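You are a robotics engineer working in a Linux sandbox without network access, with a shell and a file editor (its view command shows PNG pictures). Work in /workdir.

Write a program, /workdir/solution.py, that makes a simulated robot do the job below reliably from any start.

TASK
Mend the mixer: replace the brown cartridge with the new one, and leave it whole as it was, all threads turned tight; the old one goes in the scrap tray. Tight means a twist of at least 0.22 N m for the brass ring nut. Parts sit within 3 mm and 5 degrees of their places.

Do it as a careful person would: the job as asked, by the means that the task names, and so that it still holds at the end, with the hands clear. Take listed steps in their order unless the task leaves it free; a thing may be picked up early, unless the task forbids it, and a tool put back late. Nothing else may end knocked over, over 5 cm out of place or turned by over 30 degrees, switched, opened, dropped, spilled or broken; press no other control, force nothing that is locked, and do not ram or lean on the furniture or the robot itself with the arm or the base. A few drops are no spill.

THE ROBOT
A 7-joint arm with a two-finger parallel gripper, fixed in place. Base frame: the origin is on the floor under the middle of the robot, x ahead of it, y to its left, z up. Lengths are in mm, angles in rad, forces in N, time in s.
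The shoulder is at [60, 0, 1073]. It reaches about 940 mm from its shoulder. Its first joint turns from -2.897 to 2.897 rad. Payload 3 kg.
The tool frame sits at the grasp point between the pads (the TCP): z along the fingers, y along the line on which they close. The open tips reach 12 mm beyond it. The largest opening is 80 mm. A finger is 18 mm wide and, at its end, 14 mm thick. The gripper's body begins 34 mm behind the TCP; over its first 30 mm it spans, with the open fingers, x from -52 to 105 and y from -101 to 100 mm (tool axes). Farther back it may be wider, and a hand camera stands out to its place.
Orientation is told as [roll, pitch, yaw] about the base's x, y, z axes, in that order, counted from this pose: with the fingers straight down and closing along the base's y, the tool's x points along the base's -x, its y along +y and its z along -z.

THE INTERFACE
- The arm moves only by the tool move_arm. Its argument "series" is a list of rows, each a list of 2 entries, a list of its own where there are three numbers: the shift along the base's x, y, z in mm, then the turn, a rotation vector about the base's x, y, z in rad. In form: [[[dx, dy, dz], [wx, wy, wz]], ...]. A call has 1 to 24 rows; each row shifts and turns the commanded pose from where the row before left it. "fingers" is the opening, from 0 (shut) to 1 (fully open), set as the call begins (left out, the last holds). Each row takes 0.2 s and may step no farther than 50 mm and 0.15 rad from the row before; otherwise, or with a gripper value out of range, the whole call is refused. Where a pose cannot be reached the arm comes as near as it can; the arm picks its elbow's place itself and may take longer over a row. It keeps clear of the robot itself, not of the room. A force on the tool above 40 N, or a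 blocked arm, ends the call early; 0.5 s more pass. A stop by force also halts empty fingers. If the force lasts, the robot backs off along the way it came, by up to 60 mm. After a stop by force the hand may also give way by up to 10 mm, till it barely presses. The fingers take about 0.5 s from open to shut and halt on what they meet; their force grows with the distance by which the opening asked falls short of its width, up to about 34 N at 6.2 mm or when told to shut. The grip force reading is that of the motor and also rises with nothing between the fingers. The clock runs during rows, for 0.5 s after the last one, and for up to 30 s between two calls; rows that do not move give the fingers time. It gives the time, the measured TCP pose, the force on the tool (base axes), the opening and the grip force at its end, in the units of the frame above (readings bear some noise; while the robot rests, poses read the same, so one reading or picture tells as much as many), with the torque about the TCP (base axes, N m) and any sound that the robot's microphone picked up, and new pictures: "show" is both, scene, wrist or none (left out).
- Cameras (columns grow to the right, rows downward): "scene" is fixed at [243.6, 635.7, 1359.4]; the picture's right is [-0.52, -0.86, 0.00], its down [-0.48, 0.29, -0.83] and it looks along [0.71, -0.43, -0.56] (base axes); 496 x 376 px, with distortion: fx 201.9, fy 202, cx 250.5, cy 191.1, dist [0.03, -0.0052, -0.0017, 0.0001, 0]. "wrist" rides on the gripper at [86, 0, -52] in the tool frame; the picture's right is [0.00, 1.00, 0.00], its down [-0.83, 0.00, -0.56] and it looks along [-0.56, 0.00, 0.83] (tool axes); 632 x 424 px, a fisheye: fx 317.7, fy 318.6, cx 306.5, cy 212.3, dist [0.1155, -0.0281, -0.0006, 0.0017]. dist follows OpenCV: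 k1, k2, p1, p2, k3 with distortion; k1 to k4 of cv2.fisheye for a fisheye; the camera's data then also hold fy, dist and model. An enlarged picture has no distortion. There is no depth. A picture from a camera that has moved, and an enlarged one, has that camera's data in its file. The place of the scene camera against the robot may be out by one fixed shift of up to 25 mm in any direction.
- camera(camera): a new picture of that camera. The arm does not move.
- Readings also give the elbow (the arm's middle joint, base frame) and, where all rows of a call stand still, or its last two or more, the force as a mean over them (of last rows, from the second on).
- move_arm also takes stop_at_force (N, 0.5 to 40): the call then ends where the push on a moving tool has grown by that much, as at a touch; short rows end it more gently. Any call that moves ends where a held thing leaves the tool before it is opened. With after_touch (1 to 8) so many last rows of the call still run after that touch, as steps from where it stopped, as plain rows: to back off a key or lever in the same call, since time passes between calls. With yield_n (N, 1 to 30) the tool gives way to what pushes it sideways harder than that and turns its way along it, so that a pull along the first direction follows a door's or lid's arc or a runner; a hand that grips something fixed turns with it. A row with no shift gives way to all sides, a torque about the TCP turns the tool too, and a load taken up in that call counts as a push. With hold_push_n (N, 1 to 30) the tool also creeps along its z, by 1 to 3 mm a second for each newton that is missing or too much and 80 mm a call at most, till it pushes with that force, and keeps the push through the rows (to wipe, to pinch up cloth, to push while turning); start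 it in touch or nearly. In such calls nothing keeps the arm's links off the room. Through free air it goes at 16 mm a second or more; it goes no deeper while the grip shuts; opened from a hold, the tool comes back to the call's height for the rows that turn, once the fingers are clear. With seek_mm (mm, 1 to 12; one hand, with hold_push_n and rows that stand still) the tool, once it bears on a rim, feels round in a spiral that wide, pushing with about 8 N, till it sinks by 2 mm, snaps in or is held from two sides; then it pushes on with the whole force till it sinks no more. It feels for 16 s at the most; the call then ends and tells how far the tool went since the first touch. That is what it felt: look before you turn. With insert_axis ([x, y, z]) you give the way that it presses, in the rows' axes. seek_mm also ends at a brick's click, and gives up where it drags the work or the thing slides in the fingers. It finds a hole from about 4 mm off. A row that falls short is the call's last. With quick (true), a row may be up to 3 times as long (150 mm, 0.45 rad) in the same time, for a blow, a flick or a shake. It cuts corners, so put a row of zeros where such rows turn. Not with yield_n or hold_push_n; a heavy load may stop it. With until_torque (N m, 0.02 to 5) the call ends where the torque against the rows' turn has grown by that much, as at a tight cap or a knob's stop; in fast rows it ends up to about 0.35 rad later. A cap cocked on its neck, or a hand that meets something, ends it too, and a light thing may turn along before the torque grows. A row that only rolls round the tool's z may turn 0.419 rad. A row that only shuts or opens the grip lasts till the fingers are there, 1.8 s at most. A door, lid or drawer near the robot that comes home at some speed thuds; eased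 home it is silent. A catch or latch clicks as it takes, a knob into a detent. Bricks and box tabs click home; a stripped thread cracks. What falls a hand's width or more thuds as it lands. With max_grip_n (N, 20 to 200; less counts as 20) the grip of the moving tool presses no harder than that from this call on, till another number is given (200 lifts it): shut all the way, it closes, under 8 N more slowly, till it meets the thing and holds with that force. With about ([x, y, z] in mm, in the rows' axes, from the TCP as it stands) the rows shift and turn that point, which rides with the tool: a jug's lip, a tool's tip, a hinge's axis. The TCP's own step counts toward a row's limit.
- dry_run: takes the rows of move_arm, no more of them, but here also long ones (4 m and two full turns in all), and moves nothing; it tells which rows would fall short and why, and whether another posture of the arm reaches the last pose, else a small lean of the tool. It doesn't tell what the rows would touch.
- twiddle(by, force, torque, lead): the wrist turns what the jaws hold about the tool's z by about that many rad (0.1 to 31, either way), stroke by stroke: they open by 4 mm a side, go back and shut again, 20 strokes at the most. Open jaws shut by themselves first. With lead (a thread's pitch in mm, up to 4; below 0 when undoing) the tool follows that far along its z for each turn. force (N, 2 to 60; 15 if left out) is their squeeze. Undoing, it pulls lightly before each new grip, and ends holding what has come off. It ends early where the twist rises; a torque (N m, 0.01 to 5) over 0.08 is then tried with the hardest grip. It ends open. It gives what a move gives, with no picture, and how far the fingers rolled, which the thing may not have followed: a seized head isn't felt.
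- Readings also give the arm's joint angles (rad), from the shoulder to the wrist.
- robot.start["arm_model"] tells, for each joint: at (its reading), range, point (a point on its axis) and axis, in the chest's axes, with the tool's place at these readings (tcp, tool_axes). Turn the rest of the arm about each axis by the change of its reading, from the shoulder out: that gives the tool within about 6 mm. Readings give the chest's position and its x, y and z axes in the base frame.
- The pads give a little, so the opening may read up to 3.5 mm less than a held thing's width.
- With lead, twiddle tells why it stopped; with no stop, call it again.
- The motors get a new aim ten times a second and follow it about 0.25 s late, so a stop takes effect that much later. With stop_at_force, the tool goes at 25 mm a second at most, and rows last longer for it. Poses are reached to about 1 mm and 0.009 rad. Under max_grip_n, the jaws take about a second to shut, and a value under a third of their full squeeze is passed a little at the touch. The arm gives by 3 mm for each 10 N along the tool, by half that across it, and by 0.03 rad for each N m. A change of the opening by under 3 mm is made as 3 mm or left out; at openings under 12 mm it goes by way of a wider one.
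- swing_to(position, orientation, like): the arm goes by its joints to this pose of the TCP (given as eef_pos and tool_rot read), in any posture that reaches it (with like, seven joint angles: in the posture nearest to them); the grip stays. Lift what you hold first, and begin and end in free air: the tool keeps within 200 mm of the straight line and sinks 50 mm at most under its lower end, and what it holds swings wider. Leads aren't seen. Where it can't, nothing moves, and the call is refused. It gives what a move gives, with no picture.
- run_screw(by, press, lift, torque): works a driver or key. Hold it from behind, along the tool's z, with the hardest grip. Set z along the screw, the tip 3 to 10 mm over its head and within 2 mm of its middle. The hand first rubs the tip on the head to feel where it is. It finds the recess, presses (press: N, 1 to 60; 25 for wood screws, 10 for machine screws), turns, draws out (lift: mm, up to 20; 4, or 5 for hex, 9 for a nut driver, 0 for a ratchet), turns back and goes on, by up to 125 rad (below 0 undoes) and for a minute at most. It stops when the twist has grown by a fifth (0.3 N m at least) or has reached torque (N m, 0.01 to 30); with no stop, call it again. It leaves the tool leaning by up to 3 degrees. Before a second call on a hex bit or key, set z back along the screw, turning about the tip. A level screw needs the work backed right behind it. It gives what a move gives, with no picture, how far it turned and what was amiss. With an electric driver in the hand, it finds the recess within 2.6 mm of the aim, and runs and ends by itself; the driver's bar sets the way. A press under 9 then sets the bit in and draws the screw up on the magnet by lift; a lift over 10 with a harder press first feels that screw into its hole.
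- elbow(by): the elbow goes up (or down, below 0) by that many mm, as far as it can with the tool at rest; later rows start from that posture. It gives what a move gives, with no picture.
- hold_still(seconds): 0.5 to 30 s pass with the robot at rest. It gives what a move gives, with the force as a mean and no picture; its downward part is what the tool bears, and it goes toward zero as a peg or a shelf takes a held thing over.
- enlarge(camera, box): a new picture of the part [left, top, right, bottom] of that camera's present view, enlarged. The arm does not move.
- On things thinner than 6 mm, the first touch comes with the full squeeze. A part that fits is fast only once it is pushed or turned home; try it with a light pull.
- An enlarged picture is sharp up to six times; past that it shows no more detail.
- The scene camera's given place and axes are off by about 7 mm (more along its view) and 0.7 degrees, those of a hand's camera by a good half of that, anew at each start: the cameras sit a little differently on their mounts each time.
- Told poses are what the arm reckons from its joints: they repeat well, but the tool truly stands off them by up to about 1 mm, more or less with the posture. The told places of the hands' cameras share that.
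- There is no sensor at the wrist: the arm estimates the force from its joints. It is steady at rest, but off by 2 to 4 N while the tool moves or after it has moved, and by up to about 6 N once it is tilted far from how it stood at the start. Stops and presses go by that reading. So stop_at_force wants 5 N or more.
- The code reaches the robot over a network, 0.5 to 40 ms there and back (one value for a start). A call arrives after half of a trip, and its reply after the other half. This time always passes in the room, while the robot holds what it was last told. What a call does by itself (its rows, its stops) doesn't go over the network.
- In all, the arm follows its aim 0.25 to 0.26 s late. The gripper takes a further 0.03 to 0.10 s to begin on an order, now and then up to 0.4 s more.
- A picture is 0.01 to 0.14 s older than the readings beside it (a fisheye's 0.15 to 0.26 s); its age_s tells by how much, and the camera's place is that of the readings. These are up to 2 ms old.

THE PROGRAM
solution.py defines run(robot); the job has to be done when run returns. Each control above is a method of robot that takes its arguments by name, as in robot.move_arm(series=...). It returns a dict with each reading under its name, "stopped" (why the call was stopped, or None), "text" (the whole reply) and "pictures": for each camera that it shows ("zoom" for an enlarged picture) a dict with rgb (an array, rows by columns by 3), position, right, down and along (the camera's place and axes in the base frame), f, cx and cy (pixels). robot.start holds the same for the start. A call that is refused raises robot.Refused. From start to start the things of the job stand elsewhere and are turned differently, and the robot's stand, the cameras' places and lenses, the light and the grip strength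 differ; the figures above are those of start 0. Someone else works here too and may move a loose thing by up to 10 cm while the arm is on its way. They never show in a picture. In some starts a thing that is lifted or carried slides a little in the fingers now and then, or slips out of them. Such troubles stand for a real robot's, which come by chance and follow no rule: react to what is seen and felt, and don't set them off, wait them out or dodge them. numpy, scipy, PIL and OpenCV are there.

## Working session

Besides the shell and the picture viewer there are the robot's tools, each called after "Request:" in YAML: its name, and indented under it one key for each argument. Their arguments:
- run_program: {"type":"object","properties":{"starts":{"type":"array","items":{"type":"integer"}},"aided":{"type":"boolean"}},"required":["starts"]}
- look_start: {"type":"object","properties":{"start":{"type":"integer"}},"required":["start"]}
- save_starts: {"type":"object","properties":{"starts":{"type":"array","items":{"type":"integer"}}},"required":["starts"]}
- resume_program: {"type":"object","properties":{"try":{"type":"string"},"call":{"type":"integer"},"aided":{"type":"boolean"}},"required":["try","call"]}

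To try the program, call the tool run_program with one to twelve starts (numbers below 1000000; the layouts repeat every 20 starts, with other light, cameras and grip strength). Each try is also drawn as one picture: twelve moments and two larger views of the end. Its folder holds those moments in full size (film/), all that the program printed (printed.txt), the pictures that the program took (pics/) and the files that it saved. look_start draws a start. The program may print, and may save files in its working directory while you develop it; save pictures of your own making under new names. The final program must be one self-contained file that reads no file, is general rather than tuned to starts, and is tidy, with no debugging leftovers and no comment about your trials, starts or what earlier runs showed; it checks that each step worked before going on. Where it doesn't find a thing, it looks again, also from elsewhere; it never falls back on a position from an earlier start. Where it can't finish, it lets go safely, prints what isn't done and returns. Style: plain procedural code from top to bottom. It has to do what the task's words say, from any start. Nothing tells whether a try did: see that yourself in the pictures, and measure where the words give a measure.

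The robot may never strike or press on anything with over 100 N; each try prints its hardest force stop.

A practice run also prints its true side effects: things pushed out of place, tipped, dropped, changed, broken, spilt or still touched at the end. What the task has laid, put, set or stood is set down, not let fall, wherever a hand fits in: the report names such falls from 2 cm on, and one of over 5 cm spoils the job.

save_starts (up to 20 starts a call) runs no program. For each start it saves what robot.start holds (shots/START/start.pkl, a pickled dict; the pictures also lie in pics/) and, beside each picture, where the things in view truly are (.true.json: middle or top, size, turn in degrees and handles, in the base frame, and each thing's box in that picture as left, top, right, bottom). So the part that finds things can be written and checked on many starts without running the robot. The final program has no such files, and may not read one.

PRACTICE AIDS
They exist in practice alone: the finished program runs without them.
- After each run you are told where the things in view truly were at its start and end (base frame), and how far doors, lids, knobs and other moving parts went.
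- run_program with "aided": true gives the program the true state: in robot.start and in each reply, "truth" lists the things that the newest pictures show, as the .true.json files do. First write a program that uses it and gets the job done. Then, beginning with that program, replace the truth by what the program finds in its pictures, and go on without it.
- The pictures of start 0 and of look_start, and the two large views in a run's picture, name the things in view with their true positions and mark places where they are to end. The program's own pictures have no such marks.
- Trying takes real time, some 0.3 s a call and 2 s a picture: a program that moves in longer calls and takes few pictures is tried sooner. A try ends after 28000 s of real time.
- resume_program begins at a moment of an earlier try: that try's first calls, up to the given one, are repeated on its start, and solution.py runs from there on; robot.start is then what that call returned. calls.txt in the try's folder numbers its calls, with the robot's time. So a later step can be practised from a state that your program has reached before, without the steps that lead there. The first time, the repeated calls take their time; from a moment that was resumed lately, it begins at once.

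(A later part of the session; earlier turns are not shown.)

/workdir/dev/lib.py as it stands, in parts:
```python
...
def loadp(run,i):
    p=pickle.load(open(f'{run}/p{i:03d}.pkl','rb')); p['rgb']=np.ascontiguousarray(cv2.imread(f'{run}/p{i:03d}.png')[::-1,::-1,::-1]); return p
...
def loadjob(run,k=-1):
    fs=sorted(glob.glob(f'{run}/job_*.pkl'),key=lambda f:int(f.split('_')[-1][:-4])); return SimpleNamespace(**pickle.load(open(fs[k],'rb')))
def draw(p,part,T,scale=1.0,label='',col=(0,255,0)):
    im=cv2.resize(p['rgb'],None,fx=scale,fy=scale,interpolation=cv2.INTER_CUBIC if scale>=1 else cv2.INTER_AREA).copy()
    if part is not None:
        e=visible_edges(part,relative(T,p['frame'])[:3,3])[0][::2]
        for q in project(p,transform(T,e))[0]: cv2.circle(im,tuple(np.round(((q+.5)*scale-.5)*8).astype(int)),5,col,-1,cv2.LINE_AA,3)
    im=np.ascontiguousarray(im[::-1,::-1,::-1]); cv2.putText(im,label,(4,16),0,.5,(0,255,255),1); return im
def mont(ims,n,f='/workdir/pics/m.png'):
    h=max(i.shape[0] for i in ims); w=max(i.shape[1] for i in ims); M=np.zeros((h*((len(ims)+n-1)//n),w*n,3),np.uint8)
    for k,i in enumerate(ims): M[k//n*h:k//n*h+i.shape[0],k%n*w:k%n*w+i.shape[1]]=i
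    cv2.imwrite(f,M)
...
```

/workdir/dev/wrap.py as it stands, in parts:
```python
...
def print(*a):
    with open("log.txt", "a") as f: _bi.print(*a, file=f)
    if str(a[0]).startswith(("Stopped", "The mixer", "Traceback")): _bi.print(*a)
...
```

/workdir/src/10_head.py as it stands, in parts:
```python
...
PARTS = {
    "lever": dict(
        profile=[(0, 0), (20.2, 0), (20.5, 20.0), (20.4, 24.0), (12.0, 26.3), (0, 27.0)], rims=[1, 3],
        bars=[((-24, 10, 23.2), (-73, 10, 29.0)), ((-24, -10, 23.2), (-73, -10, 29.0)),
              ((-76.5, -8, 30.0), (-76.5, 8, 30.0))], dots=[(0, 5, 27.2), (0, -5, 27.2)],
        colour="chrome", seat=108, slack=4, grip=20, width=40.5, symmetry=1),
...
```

```bash
cd /workdir && cat dev/wrap.py dev/lib.py dev/ov.py dev/build.sh dev/ed.py
```

```text
# ================================================================ development logging
import pickle as _pk, time as _tm, traceback as _tb
import builtins as _bi
_LOG = []
def print(*a):
    with open("log.txt", "a") as f: _bi.print(*a, file=f)
    if str(a[0]).startswith(("Stopped", "The mixer", "Traceback")): _bi.print(*a)
_D = dict(n=0, truth={}, job=None, fits=[], pics=0)
_NAMES = {"lever": "chrome lever", "dome": "chrome dome", "ring": "red limit ring", "nut": "brass ring nut",
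          "old cartridge": "brown cartridge", "new cartridge": "cartridge"}
def _fmt(v):
    if isinstance(v, np.ndarray) and v.shape == (4, 4):
        job = _D["job"]
        T = v if job is None or job.mixer is None or np.linalg.norm(v[:3, 3]) < 200 else relative(job.mixer, v)
        return f"<{np.round(T[:3,3],1).tolist()} {np.round(np.degrees(Rotation.from_matrix(T[:3,:3]).as_euler('xyz')),1).tolist()}>"
    if isinstance(v, (tuple, list)): return "(" + ", ".join(_fmt(a) for a in v[:3]) + ")"
    if isinstance(v, np.ndarray): return str(np.round(v, 2).tolist()) if v.size < 8 else f"array{v.shape}"
    if isinstance(v, float): return f"{v:.2f}"
    if isinstance(v, (dict, SimpleNamespace)): return "."
    return str(v)
def _true(name):
    t = _D["truth"].get(_NAMES.get(name, name)); job = _D["job"]
    if not t or job.mixer is None: return ""
    p = transform(np.linalg.inv(job.mixer), [*t["centre"][:2], t["foot_top_z"][0]])
    yaw = (t["yaw"] + 90 - np.degrees(yaw_of(job.mixer)) + 180) % 360 - 180
    back = {"lever": 28.3, "old cartridge": -1.5, "new cartridge": -1.5}.get(name, 0)
    p[:2] += back * np.array([np.cos(np.radians(yaw)), np.sin(np.radians(yaw))])
    return f" TRUE {np.round(p,1).tolist()} yaw {yaw:.0f} tilt {t['tilt']}"
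class _Robot:
    def __init__(s, r): s.r = r; s.start = r.start; s.Refused = r.Refused
    def __getattr__(s, k):
        def f(**a):
            o = getattr(s.r, k)(**a); _D["n"] += 1
            if o.get("truth"): _D["truth"] = {t["name"]: t for t in o["truth"] if "centre" in t}
            if k == "move_arm":
                extra = [l for l in o["text"].split("\n") if not l.startswith(("joints allow", "stopped in", "mean force")) and l.split(":")[0] not in ("time", "eef_pos", "tool_rot", "force", "torque", "opening", "gripper_force", "joint angles", "elbow", "chest position", "chest axes")]
                sh = np.sum([r[0] for r in a["series"]], 0); tu = np.sum([r[1] for r in a["series"]], 0)
                print(f"      #{_D['n']} t{o['time']} d{np.round(sh,1).tolist()} w{tu[2]:.2f}", {x: round(y, 2) if isinstance(y, float) else y for x, y in a.items() if x != "series"} or "", _fmt(hand_pose(o)), "F", o["force"], "Tz", o["torque"][2], "o", o["opening"], o["gripper_force"], ("STOP " + o["stopped"][:90]) if o["stopped"] else "", extra or "")
            return o
        return f
def _trace(fn):
    f = globals()[fn]
    def g(*a, **k):
        if a and isinstance(a[0], SimpleNamespace): _D["job"] = a[0]
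        names = [x for x in a if isinstance(x, str)]
        if fn in ("take_off", "put_on", "scrap", "survey"): print("=====", fn, *names)
        t = _tm.process_time(); r = f(*a, **k)
        print(f"  {fn}({', '.join(_fmt(x) for x in a[1:])}) -> {_fmt(r)}" + (_true(names[0]) if names and fn in ("inspect", "locate", "pose_in_hand") else _true("new cartridge") if fn == "find_key" else ""), f"[#{_D['n']} cpu {_tm.process_time()-t:.1f}]")
        if fn == "pose_in_hand": print("      world", _fmt(hand_pose(a[0].reading) @ r))
        if fn == "find_mixer":
            print("   mixer", np.round(a[0].mixer[:3, 3], 2), np.degrees(yaw_of(a[0].mixer)).round(2), "mount", _fmt(a[0].mount), _true("dome"))
        if fn in ("survey", "take_off", "put_on", "scrap"):
            _pk.dump({k: v for k, v in vars(a[0]).items() if k != "robot"}, open(f"job_{_D['n']}.pkl", "wb"))
        return r
    g.__name__ = fn; globals()[fn] = g
for _fn in "find_mixer measure_mixer map_bench tray_in find_tray part_candidates inspect search_for locate find_key pose_in_hand choose_grip choose_spot choose_tray_spot grip pick_up set_down park unscrew_nut tighten_nut lower_into_place press_home install survey take_off scrap put_on give_up".split():
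    if _fn in globals(): _trace(_fn)
_look, _fit, _share, _adjust, _run = look, fit_part, colour_share, adjust, run
def look(job, *a):
    p = _look(job, *a); p["id"] = _D["n"]
    cv2.imwrite(f"p{_D['n']:03d}.png", p["rgb"][::-1, ::-1, ::-1])
    _pk.dump(dict({k: v for k, v in p.items() if k != "rgb"}, truth=_D["truth"], mixer=job.mixer, wb=job.white_balance, opening=job.reading["opening"]), open(f"p{_D['n']:03d}.pkl", "wb"))
    return p
def fit_part(picture, part, guess, search, spread):
    r = _fit(picture, part, guess, search, spread)
    name = [n for n, p in PARTS.items() if p["profile"][-1] == part["profile"][-1] and p["colour"] == part.get("colour", p["colour"])][-1]
    print(f"    fit p{picture['id']:03d} {name} {_fmt(r[0])} match {r[1]:.2f}")
    _D["fits"].append(dict(id=picture["id"], name=name, guess=guess, search=search.astype(np.float32) if len(search) < 20000 else None, spread=spread, place=r[0], match=r[1]))
    _pk.dump(_D["fits"], open("fits.pkl", "wb"))
    return r
def colour_share(*a):
    r = _share(*a); print(f"    share {r:.2f}"); return r
def adjust(s, m):
    r = _adjust(s, m); print("    adjust", len(s), np.round(r[0][:3, 3], 2), np.degrees(yaw_of(r[0])).round(2), _fmt(r[1]), round(r[2], 3)); return r
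def run(robot):
    try: _run(_Robot(robot))
    except Exception: print(_tb.format_exc())
    try:
        o = robot.camera(camera="scene")
        for t in o.get("truth") or []: print("END", t)
    except Exception: pass
import pickle,glob,time,sys,os
src=''.join(open(f).read() for f in sorted(glob.glob('/workdir/src/*.py'))); exec(src)
def loadp(run,i):
    p=pickle.load(open(f'{run}/p{i:03d}.pkl','rb')); p['rgb']=np.ascontiguousarray(cv2.imread(f'{run}/p{i:03d}.png')[::-1,::-1,::-1]); return p
def ids(run): return sorted(int(os.path.basename(f)[1:-4]) for f in glob.glob(f'{run}/p[0-9]*.pkl'))
def loadjob(run,k=-1):
    fs=sorted(glob.glob(f'{run}/job_*.pkl'),key=lambda f:int(f.split('_')[-1][:-4])); return SimpleNamespace(**pickle.load(open(fs[k],'rb')))
def draw(p,part,T,scale=1.0,label='',col=(0,255,0)):
    im=cv2.resize(p['rgb'],None,fx=scale,fy=scale,interpolation=cv2.INTER_CUBIC if scale>=1 else cv2.INTER_AREA).copy()
    if part is not None:
        e=visible_edges(part,relative(T,p['frame'])[:3,3])[0][::2]
        for q in project(p,transform(T,e))[0]: cv2.circle(im,tuple(np.round(((q+.5)*scale-.5)*8).astype(int)),5,col,-1,cv2.LINE_AA,3)
    im=np.ascontiguousarray(im[::-1,::-1,::-1]); cv2.putText(im,label,(4,16),0,.5,(0,255,255),1); return im
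def mont(ims,n,f='/workdir/pics/m.png'):
    h=max(i.shape[0] for i in ims); w=max(i.shape[1] for i in ims); M=np.zeros((h*((len(ims)+n-1)//n),w*n,3),np.uint8)
    for k,i in enumerate(ims): M[k//n*h:k//n*h+i.shape[0],k%n*w:k%n*w+i.shape[1]]=i
    cv2.imwrite(f,M)
def desc(T): return np.round(T[:3,3],2).tolist(),np.round(np.degrees(Rotation.from_matrix(T[:3,:3]).as_euler('xyz')),1).tolist()
exec(open('/workdir/dev/lib.py').read())
run=sys.argv[1]; want=[int(a) for a in sys.argv[2:]]
F=pickle.load(open(f'{run}/fits.pkl','rb')); ims=[]
F=[f for f in F if not want or f['id'] in want]
n=len(F); sc=1 if n<=3 else .75 if n<=8 else .6 if n<=15 else .42
for f in F: ims.append(draw(loadp(run,f['id']),PARTS[f['name']],f['place'],sc,f"{f['id']} {f['match']:.2f}"))
mont(ims,3 if n<=3 else 4 if n<=8 else 5 if n<=15 else 7)
#!/bin/bash
cd /workdir; cat src/*.py > solution.py
[ "$1" = final ] || cat dev/wrap.py >> solution.py
[ -n "$2" ] && cat $2 >> solution.py
python -c "import solution" && wc -l solution.py; rm -rf __pycache__
def sub(f,*pairs):
    f='/workdir/src/'+f if '/' not in f else f
    s=open(f).read()
    for a,b in zip(pairs[::2],pairs[1::2]):
        assert s.count(a)==1,(f,s.count(a),a); s=s.replace(a,b)
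    open(f,'w').write(s)
def between(f,a,b,new):
    f='/workdir/src/'+f; s=open(f).read(); i=s.index(a); j=s.index(b,i+1) if b else len(s); open(f,'w').write(s[:i]+new+s[j:])
```

```bash
cd /workdir && ls runs | tail -8; grep -v "^      #" runs/021_start12/log.txt | cut -c1-170 | sed -n '1,400p' | grep -v "adjust\|share" | awk '/put_on new/{f=1} f' | head -90
```

```text
018_start16
018_start4
019_start3
020_start3
021_start12
021_start14
021_start15
021_start3
===== put_on new cartridge
    fit p144 new cartridge <[-43.9, 237.2, 0.0] [0.0, 0.0, -0.0]> match 0.61
  inspect(new cartridge, <[-44.5, 237.2, 0.0] [0.0, 0.0, -0.0]>) -> <[-43.9, 237.2, 0.0] [0.0, 0.0, -0.0]> TRUE [-44.7, 237.0, 0.1] yaw -78 tilt 0 [#144 cpu 0.2]
  locate(new cartridge) -> <[-43.9, 237.2, 0.0] [0.0, 0.0, -0.0]> TRUE [-44.7, 237.0, 0.1] yaw -78 tilt 0 [#144 cpu 0.2]
    fit p146 new cartridge <[-44.2, 237.3, 0.0] [0.0, 0.0, -0.0]> match 0.66
    fit p148 new cartridge <[-44.1, 237.1, 0.0] [0.0, 0.0, -0.0]> match 0.61
    fit p150 new cartridge <[-44.0, 237.5, 0.0] [0.0, 0.0, -0.0]> match 0.58
  find_key(<[-43.9, 237.2, 0.0] [0.0, 0.0, -0.0]>) -> <[-44.0, 237.5, 0.0] [0.0, 0.0, -78.0]> TRUE [-44.7, 237.0, 0.1] yaw -78 tilt 0 [#150 cpu 3.1]
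  choose_grip(new cartridge, <[-44.0, 237.5, 0.0] [0.0, 0.0, -78.0]>) -> <[-44.0, 237.5, 60.0] [0.0, 0.0, 12.0]> [#150 cpu 0.0]
  grip(new cartridge, <[-44.0, 237.5, 60.0] [0.0, 0.0, 12.0]>) -> True [#154 cpu 0.0]
  pick_up(new cartridge) -> -1.57 [#156 cpu 3.1]
    fit p158 new cartridge <[-0.1, -0.5, 105.7] [0.4, 0.3, 0.3]> match 0.47
  pose_in_hand(new cartridge, -1.57) -> <[-0.4, -0.1, -59.4] [0.1, 0.0, -90.0]> TRUE [0.2, -1.5, 106.1] yaw 0 tilt 0 [#158 cpu 0.6]
      world <[-0.1, -0.5, 105.7] [0.4, 0.3, 0.3]>
  lower_into_place(new cartridge, <[-0.1, 0.6, 117.4] [-0.0, 0.1, 90.0]>) -> True [#161 cpu 0.0]
  press_home(new cartridge, <[-0.1, 0.6, 117.4] [-0.0, 0.1, 90.0]>) -> True [#176 cpu 0.0]
  install(new cartridge, -1.57) -> True [#179 cpu 0.6]
    fit p182 new cartridge <[-0.7, -0.3, 60.6] [0.1, -0.1, -0.0]> match 0.65
  inspect(new cartridge, <[0.0, 0.0, 58.0] [0.0, 0.0, 0.0]>) -> <[-0.7, -0.3, 60.6] [0.1, -0.1, -0.0]> TRUE [0.2, -0.5, 58.1] yaw 0 tilt 0 [#182 cpu 0.7]
  locate(new cartridge) -> <[-0.7, -0.3, 60.6] [0.1, -0.1, -0.0]> TRUE [0.2, -0.5, 58.1] yaw 0 tilt 0 [#182 cpu 0.7]
  choose_grip(new cartridge, <[-0.7, -0.3, 60.6] [0.1, -0.1, -0.0]>) -> <[-0.7, -0.3, 120.6] [0.0, 0.0, -0.0]> [#182 cpu 0.0]
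  grip(new cartridge, <[-0.7, -0.3, 120.6] [0.0, 0.0, -0.0]>) -> True [#186 cpu 0.0]
  pick_up(new cartridge) -> 0.00 [#188 cpu 0.0]
    fit p190 new cartridge <[1.4, 0.0, 103.5] [0.0, -0.3, 0.0]> match 0.51
  pose_in_hand(new cartridge, 0.00) -> <[1.1, -0.0, -61.7] [0.0, -0.1, -0.0]> TRUE [1.2, -0.5, 103.1] yaw 0 tilt 0 [#190 cpu 0.7]
      world <[1.4, 0.0, 103.5] [0.0, -0.3, 0.0]>
  lower_into_place(new cartridge, <[-1.0, 0.0, 119.7] [-0.0, 0.1, 0.0]>) -> True [#193 cpu 0.0]
  press_home(new cartridge, <[-1.0, 0.0, 119.7] [-0.0, 0.1, 0.0]>) -> True [#209 cpu 0.0]
  install(new cartridge, 0.00) -> True [#212 cpu 0.7]
    fit p215 new cartridge <[-0.3, -0.1, 60.5] [0.1, -0.2, -0.0]> match 0.65
  inspect(new cartridge, <[0.0, 0.0, 58.0] [0.0, 0.0, 0.0]>) -> <[-0.3, -0.1, 60.5] [0.1, -0.2, -0.0]> TRUE [0.2, -0.5, 58.1] yaw 0 tilt 0 [#215 cpu 0.7]
  locate(new cartridge) -> <[-0.3, -0.1, 60.5] [0.1, -0.2, -0.0]> TRUE [0.2, -0.5, 58.1] yaw 0 tilt 0 [#215 cpu 0.7]
  put_on(new cartridge) -> None [#215 cpu 6.0]
===== put_on nut
    fit p218 nut <[-18.9, 479.7, 0.0] [0.0, 0.0, -0.0]> match 0.54
  inspect(nut, <[-20.0, 480.0, 0.0] [0.0, 0.0, 0.0]>) -> <[-18.9, 479.7, 0.0] [0.0, 0.0, -0.0]> TRUE [-19.4, 479.5, 0.1] yaw -49 tilt 0 [#218 cpu 0.5]
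  locate(nut) -> <[-18.9, 479.7, 0.0] [0.0, 0.0, -0.0]> TRUE [-19.4, 479.5, 0.1] yaw -49 tilt 0 [#218 cpu 0.5]
  choose_grip(nut, <[-18.9, 479.7, 0.0] [0.0, 0.0, -0.0]>) -> <[-18.9, 479.7, 17.5] [0.0, 0.0, 0.0]> [#218 cpu 0.0]
  grip(nut, <[-18.9, 479.7, 17.5] [0.0, 0.0, 0.0]>) -> True [#222 cpu 0.0]
  pick_up(nut) -> 0.00 [#224 cpu 0.0]
    fit p226 nut <[-1.7, -0.8, 149.2] [-0.2, 0.0, -0.1]> match 0.72
  pose_in_hand(nut, 0.00) -> <[-1.4, 0.2, -16.0] [0.3, 0.1, 0.0]> TRUE [-1.3, -1.5, 148.1] yaw -49 tilt 0 [#226 cpu 0.6]
      world <[-1.7, -0.8, 149.2] [-0.2, 0.0, -0.1]>
  lower_into_place(nut, <[1.3, -0.1, 92.0] [-0.3, -0.1, 0.0]>) -> True [#229 cpu 0.0]
  tighten_nut() -> True [#322 cpu 0.3]
  install(nut, 0.00) -> True [#324 cpu 0.9]
    fit p327 nut <[-0.7, 0.2, 77.8] [0.1, -0.1, -0.0]> match 0.69
  inspect(nut, <[0.0, 0.0, 76.0] [0.0, 0.0, 0.0]>) -> <[-0.7, 0.2, 77.8] [0.1, -0.1, -0.0]> TRUE [-0.3, -0.5, 76.1] yaw -48 tilt 0 [#327 cpu 0.5]
  locate(nut) -> <[-0.7, 0.2, 77.8] [0.1, -0.1, -0.0]> TRUE [-0.3, -0.5, 76.1] yaw -48 tilt 0 [#327 cpu 0.5]
  put_on(nut) -> None [#327 cpu 2.0]
===== put_on ring
    fit p330 ring <[-40.0, -140.1, 0.0] [0.0, 0.0, -0.2]> match 0.84
  inspect(ring, <[-40.0, -140.0, 0.0] [0.0, 0.0, 0.0]>) -> <[-40.0, -140.1, 0.0] [0.0, 0.0, -0.2]> TRUE [-41.3, -140.5, 0.1] yaw 0 tilt 0 [#330 cpu 0.5]
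  locate(ring) -> <[-40.0, -140.1, 0.0] [0.0, 0.0, -0.2]> TRUE [-41.3, -140.5, 0.1] yaw 0 tilt 0 [#330 cpu 0.5]
  choose_grip(ring, <[-40.0, -140.1, 0.0] [0.0, 0.0, -0.2]>) -> <[-40.0, -140.1, 14.0] [0.0, 0.0, -11.4]> [#330 cpu 0.0]
  grip(ring, <[-40.0, -140.1, 14.0] [0.0, 0.0, -11.4]>) -> True [#334 cpu 0.0]
  pick_up(ring) -> 0.20 [#336 cpu 0.0]
    fit p338 ring <[0.3, -0.4, 151.2] [-0.0, -0.1, -0.0]> match 0.71
  pose_in_hand(ring, 0.20) -> <[0.4, -0.2, -14.8] [-0.1, 0.0, 11.1]> TRUE [-1.3, -0.5, 151.1] yaw 0 tilt 0 [#338 cpu 0.8]
      world <[0.3, -0.4, 151.2] [-0.0, -0.1, -0.0]>
  lower_into_place(ring, <[-0.4, 0.3, 106.8] [0.1, 0.0, -10.8]>) -> True [#341 cpu 0.0]
  install(ring, 0.20) -> True [#343 cpu 0.8]
    fit p346 ring <[0.5, -0.0, 92.0] [-0.1, 0.3, 0.3]> match 0.63
  inspect(ring, <[0.0, 0.0, 92.0] [0.0, 0.0, 0.3]>) -> <[0.5, -0.0, 92.0] [-0.1, 0.3, 0.3]> TRUE [-0.3, -0.5, 92.1] yaw 0 tilt 0 [#346 cpu 1.0]
  locate(ring) -> <[0.5, -0.0, 92.0] [-0.1, 0.3, 0.3]> TRUE [-0.3, -0.5, 92.1] yaw 0 tilt 0 [#346 cpu 1.0]
  put_on(ring) -> None [#346 cpu 2.3]
===== put_on dome
    fit p349 dome <[-158.4, 440.8, 0.0] [0.0, 0.0, -0.0]> match 0.44
  inspect(dome, <[-160.0, 440.0, 0.0] [0.0, 0.0, 0.0]>) -> <[-158.4, 440.8, 0.0] [0.0, 0.0, -0.0]> TRUE [-158.4, 440.5, 0.1] yaw 0 tilt 0 [#349 cpu 0.3]
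  locate(dome) -> <[-158.4, 440.8, 0.0] [0.0, 0.0, -0.0]> TRUE [-158.4, 440.5, 0.1] yaw 0 tilt 0 [#349 cpu 0.3]
  choose_grip(dome, <[-158.4, 440.8, 0.0] [0.0, 0.0, -0.0]>) -> <[-158.4, 440.8, 19.0] [0.0, 0.0, 0.0]> [#349 cpu 0.0]
  grip(dome, <[-158.4, 440.8, 19.0] [0.0, 0.0, 0.0]>) -> True [#353 cpu 0.0]
  pick_up(dome) -> 0.00 [#355 cpu 0.0]
    fit p357 dome <[-0.4, 0.2, 147.3] [0.0, -0.7, 0.4]> match 0.73
  pose_in_hand(dome, 0.00) -> <[-1.0, 0.0, -17.4] [-0.1, -0.8, 0.0]> TRUE [-0.3, -0.5, 146.1] yaw 0 tilt 0 [#357 cpu 0.6]
      world <[-0.4, 0.2, 147.3] [0.0, -0.7, 0.4]>
  lower_into_place(dome, <[1.3, -0.1, 91.4] [0.1, 0.8, 0.0]>) -> True [#363 cpu 0.0]
  press_home(dome, <[1.3, -0.1, 91.4] [0.1, 0.8, 0.0]>) -> True [#369 cpu 0.0]
  install(dome, 0.00) -> True [#372 cpu 0.6]
    fit p375 dome <[-0.7, 0.2, 76.9] [0.1, -1.1, -0.0]> match 0.60
  inspect(dome, <[0.0, 0.0, 74.0] [0.0, 0.0, 0.0]>) -> <[-0.7, 0.2, 76.9] [0.1, -1.1, -0.0]> TRUE [-0.3, -0.5, 74.1] yaw 0 tilt 0 [#375 cpu 0.5]
  locate(dome) -> <[-0.7, 0.2, 76.9] [0.1, -1.1, -0.0]> TRUE [-0.3, -0.5, 74.1] yaw 0 tilt 0 [#375 cpu 0.5]
  choose_grip(dome, <[-0.7, 0.2, 76.9] [0.1, -1.1, -0.0]>) -> <[-0.7, 0.2, 95.9] [0.0, 0.0, -0.0]> [#375 cpu 0.0]
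  grip(dome, <[-0.7, 0.2, 95.9] [0.0, 0.0, -0.0]>) -> True [#379 cpu 0.0]
  pick_up(dome) -> 0.00 [#381 cpu 0.0]
    fit p383 dome <[-0.6, -0.2, 145.1] [0.1, -0.7, 0.3]> match 0.70
  pose_in_hand(dome, 0.00) -> <[0.3, -0.0, -19.9] [-0.0, -0.9, 0.0]> TRUE [-0.3, -0.5, 143.1] yaw 0 tilt 0 [#383 cpu 0.6]
      world <[-0.6, -0.2, 145.1] [0.1, -0.7, 0.3]>
  lower_into_place(dome, <[0.1, 0.0, 93.9] [0.0, 0.9, -0.0]>) -> True [#395 cpu 0.0]
  press_home(dome, <[0.1, 0.0, 93.9] [0.0, 0.9, -0.0]>) -> True [#400 cpu 0.0]
```

```bash
cd /workdir && grep -E "^      #(18[3-9]|1[67][0-9]) " runs/021_start12/log.txt | cut -c1-260; cat runs/021_start12/printed.txt | tail -20 | cut -c1-400; cat dev/tv.py | head -80
```

```text
      #160 t308.9 d[-0.1, -0.9, -2.3] w0.00  <[0.4, 0.3, 147.9] [0.1, 0.3, 89.8]> F [0.7, -0.3, 0.3] Tz 0.02 o 9.9 29.3  
      #161 t311.8 d[-0.5, 0.2, -35.5] w0.00 {'stop_at_force': 9} <[-0.1, 0.5, 127.4] [0.2, 0.3, 90.3]> F [0.3, -0.6, -4.8] Tz 0.09 o 9.9 28.8 STOP stopped in row 12: the force on the tool changed by as much as was asked; the commanded po 
      #162 t312.8 d[0.0, 0.0, -2.0] w0.00  <[-0.1, 0.5, 127.5] [0.2, 0.3, 90.3]> F [-0.2, -0.2, -0.5] Tz 0.11 o 9.9 29.0  
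      #163 t313.7 d[0.0, 0.0, -2.0] w0.00  <[-0.0, 0.5, 127.5] [0.2, 0.3, 90.3]> F [-0.5, -0.1, 3.8] Tz 0.16 o 9.9 29.2  
      #164 t314.6 d[0.0, 0.0, -2.0] w0.00  <[0.2, 0.4, 127.1] [0.2, 0.3, 90.3]> F [-1.3, 0.2, 6.9] Tz 0.16 o 9.9 28.9  
      #165 t315.6 d[0.0, 0.0, -2.0] w0.00  <[0.5, 0.5, 126.6] [0.2, 0.3, 90.3]> F [-2.5, 0.8, 8.7] Tz 0.21 o 9.9 29.4  
      #166 t316.5 d[0.0, 0.0, -2.0] w0.00  <[0.5, 0.5, 126.2] [0.1, 0.3, 90.3]> F [-3.4, 1.2, 11.2] Tz 0.21 o 9.9 28.5  
      #167 t317.4 d[0.0, 0.0, -2.0] w0.00  <[0.2, 0.3, 125.9] [0.0, 0.3, 90.3]> F [-1.8, 1.3, 13.1] Tz 0.15 o 9.9 28.9  
      #168 t318.4 d[0.0, 0.0, -2.0] w0.00  <[-0.0, 0.2, 123.4] [-0.2, 0.0, 90.3]> F [-2.6, 1.6, 13.4] Tz 0.01 o 9.9 29.3  
      #169 t319.3 d[0.0, 0.0, -2.0] w0.00  <[0.1, -0.1, 121.3] [-0.1, -0.1, 90.4]> F [-1.7, 2.6, 14.3] Tz 0.19 o 9.9 29.0  
      #170 t320.3 d[0.0, 0.0, -2.0] w0.00  <[0.3, 0.0, 119.1] [-0.1, -0.1, 90.4]> F [-2.7, 2.0, 13.7] Tz 0.07 o 9.9 29.2  
      #171 t321.2 d[0.0, 0.0, -2.0] w0.00  <[0.4, 0.1, 117.7] [-0.0, -0.1, 90.3]> F [-3.7, 2.7, 14.9] Tz 0.0 o 9.9 28.8  
      #172 t322.1 d[0.0, 0.0, -2.0] w0.00  <[0.4, 0.1, 117.7] [-0.1, 0.0, 90.3]> F [-5.3, 3.4, 18.6] Tz -0.02 o 9.9 29.4  
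      #173 t323.1 d[0.0, 0.0, -2.0] w0.00  <[0.4, 0.1, 117.6] [-0.2, 0.0, 90.3]> F [-7.0, 4.1, 22.2] Tz 0.05 o 9.9 29.0  
      #174 t324.0 d[0.0, 0.0, -2.0] w0.00  <[0.4, 0.2, 117.6] [-0.3, 0.1, 90.3]> F [-8.7, 5.0, 25.9] Tz 0.04 o 9.9 29.1  
      #175 t325.0 d[0.0, 0.0, -2.0] w0.00  <[0.4, 0.2, 117.6] [-0.3, 0.1, 90.3]> F [-10.5, 5.7, 29.7] Tz -0.01 o 9.9 28.9  
      #176 t325.9 d[0.0, 0.0, -2.0] w0.00  <[0.4, 0.2, 117.6] [-0.4, 0.2, 90.3]> F [-12.1, 6.3, 33.4] Tz -0.03 o 9.9 28.6  
      #177 t327.0 d[0.0, 0.0, 13.4] w0.00  <[0.3, 0.2, 117.5] [-0.2, 0.2, 90.3]> F [-0.2, 1.2, 6.6] Tz -0.02 o 9.9 28.3  
      #178 t328.4 d[0, 0, 0] w0.00 {'fingers': 0.4} <[0.3, 0.3, 117.5] [-0.1, 0.1, 90.3]> F [-0.1, 0.2, 0.7] Tz 0.03 o 32.0 0.1  
      #179 t329.5 d[0.0, 0.0, 54.2] w0.00  <[-0.6, 0.0, 167.7] [-0.1, 0.2, 90.3]> F [0.6, -1.1, 0.0] Tz 0.0 o 32.0 0.0  
      #183 t336.2 d[-0.3, -0.2, -2.2] w0.00 {'fingers': 0.4} <[-0.2, 0.2, 164.9] [0.0, -0.2, 0.0]> F [1.0, -1.0, 0.1] Tz -0.03 o 32.4 0.0  
      #184 t337.4 d[-0.4, -0.5, -8.3] w-0.00  <[-1.0, -0.8, 157.1] [-0.1, 0.2, 0.0]> F [1.1, -0.9, 1.1] Tz -0.07 o 32.4 0.0  
      #185 t339.7 d[0.4, 0.5, -36.5] w-0.00 {'stop_at_force': 12} <[-1.1, -0.1, 119.8] [-0.0, -0.2, 0.0]> F [0.9, -0.2, 0.5] Tz -0.12 o 32.4 0.0  
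      #186 t340.6 d[0, 0, 0] w0.00 {'fingers': 0.0} <[-1.3, -0.2, 120.3] [-0.0, -0.2, 0.0]> F [0.5, -0.5, 0.7] Tz -0.05 o 9.4 28.5 STOP stopped in row 1: the force on the tool passed its limit at 40 N (the readings are from af ['stops so far: 1, the hardest at
      #187 t343.1 d[0.0, 0.0, 28.0] w0.00  <[-1.3, -0.2, 148.0] [-0.0, -0.3, 0.0]> F [0.4, 0.1, -0.2] Tz -0.13 o 9.4 28.8  ['stops so far: 1, the hardest at 40 N']
      #188 t343.9 d[0.0, 0.0, 16.7] w0.00  <[-1.6, -0.2, 164.1] [0.1, -0.1, 0.0]> F [1.0, -0.2, -1.0] Tz 0.09 o 9.4 29.2  ['stops so far: 1, the hardest at 40 N']
      #189 t345.0 d[1.3, 0.2, 0.0] w-0.00  <[0.1, 0.0, 165.1] [-0.0, -0.2, 0.0]> F [1.5, 0.0, 0.3] Tz 0.04 o 9.4 29.1  ['stops so far: 1, the hardest at 40 N']
Stopped because the dome does not go home. Not done: put on the dome, put on the lever.
import pickle,time,sys
exec(open('/workdir/src/10_head.py').read()); exec(open('/workdir/src/30_fit.py').read())
def load(f,d):
    p=pickle.load(open(f,'rb')); F=np.eye(4); F[:3,:3]=np.array([p['right'],p['down'],p['along']]).T; F[:3,3]=p['position']
    D=np.eye(4); D[:3,:3]=Rotation.from_rotvec(d[3:]).as_matrix(); D[:3,3]=d[:3]
    p['frame']=F@D; return p
def draw(p,part,T,scale=1.0,label=''):
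    im=cv2.resize(p['rgb'],None,fx=scale,fy=scale,interpolation=cv2.INTER_CUBIC if scale>=1 else cv2.INTER_AREA).copy()
    e=visible_edges(part,(np.linalg.inv(T)@p['frame'])[:3,3])[0]
    for q in project(p,carry_points(T,e))[0]: cv2.circle(im,tuple(np.round(((q+.5)*scale-.5)*8).astype(int)),6,(0,255,0),-1,cv2.LINE_AA,3)
    im=np.ascontiguousarray(im[::-1,::-1,::-1]); cv2.putText(im,label,(4,16),0,.5,(0,255,255),1); return im
def mont(ims,n,f='/workdir/pics/m.png'):
    h=max(i.shape[0] for i in ims); w=max(i.shape[1] for i in ims); M=np.zeros((h*((len(ims)+n-1)//n),w*n,3),np.uint8)
    for k,i in enumerate(ims): M[k//n*h:k//n*h+i.shape[0],k%n*w:k%n*w+i.shape[1]]=i
    cv2.imwrite(f,M)
def desc(T): return np.round(T[:3,3],2),np.round(np.degrees(Rotation.from_matrix(T[:3,:3]).as_euler('xyz')),1)
def tune(name,data,fixed=(),rounds=2):
    """data: list of (picture, pose). Adjust each rim's r,z to the pictures."""
    part=PARTS[name]; prof=np.array(part['profile'],float)
    F=[]
    for p,T in data:
        s=max(1,0.12*p['f']/project(p,T[:3,3])[1]); F.append(cv2.GaussianBlur(edge_lines(p),(0,0),s)*s*2.5)
    for k in part['rims']:
        one=dict(part,rims=[k],bars=[],profile=[tuple(a) for a in prof]); sc=0
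        drs=span(.5,.05); dzs=span(.8,.05)
        for (p,T),f in zip(data,F):
            e=visible_edges(one,(np.linalg.inv(T)@p['frame'])[:3,3]); e=e[:,abs(e[0,:,2]-prof[k,1])+abs(e[1,:,2]-prof[k,1])<1e-6]
            if e.shape[1]<5: continue
            P=np.array([T@np.array([[1+a/prof[k,0],0,0,0],[0,1+a/prof[k,0],0,0],[0,0,1,b],[0,0,0,1]]) for a in drs for b in dzs])
            sc=sc+edge_match(p,f,e,P).reshape(len(drs),len(dzs))/len(data)
        if np.ndim(sc)==0: print(name,k,'unseen'); continue
        i,j=np.unravel_index(sc.argmax(),sc.shape); j0=len(dzs)//2
        print(name,k,prof[k],'->',np.round(prof[k]+[drs[i],dzs[j]],2),sc.max().round(2),' z fixed:',(prof[k,0]+drs[sc[:,j0].argmax()]).round(2),sc[:,j0].max().round(2),' now',sc[len(drs)//2,j0].round(2))
```

```bash
cd /workdir && cat > dev/t1.py <<'E'
exec(open('/workdir/dev/lib.py').read())
run='runs/021_start12'
job=loadjob(run)
ims=[]
for i,name in ((375,'dome'),(182,'new cartridge'),(327,'nut')):
    p=loadp(run,i); print(p['rgb'].shape,p['f'])
    ims.append(draw(p,PARTS[name],job.homes[name],1.0,str(i)))
    ims.append(draw(p,None,job.homes[name],1.0,str(i)))
mont(ims[::2]+ims[1::2],3)
E
python dev/t1.py
```

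```text
(632, 632, 3) 943.1
(632, 632, 3) 1002.6
(632, 632, 3) 983.0
```

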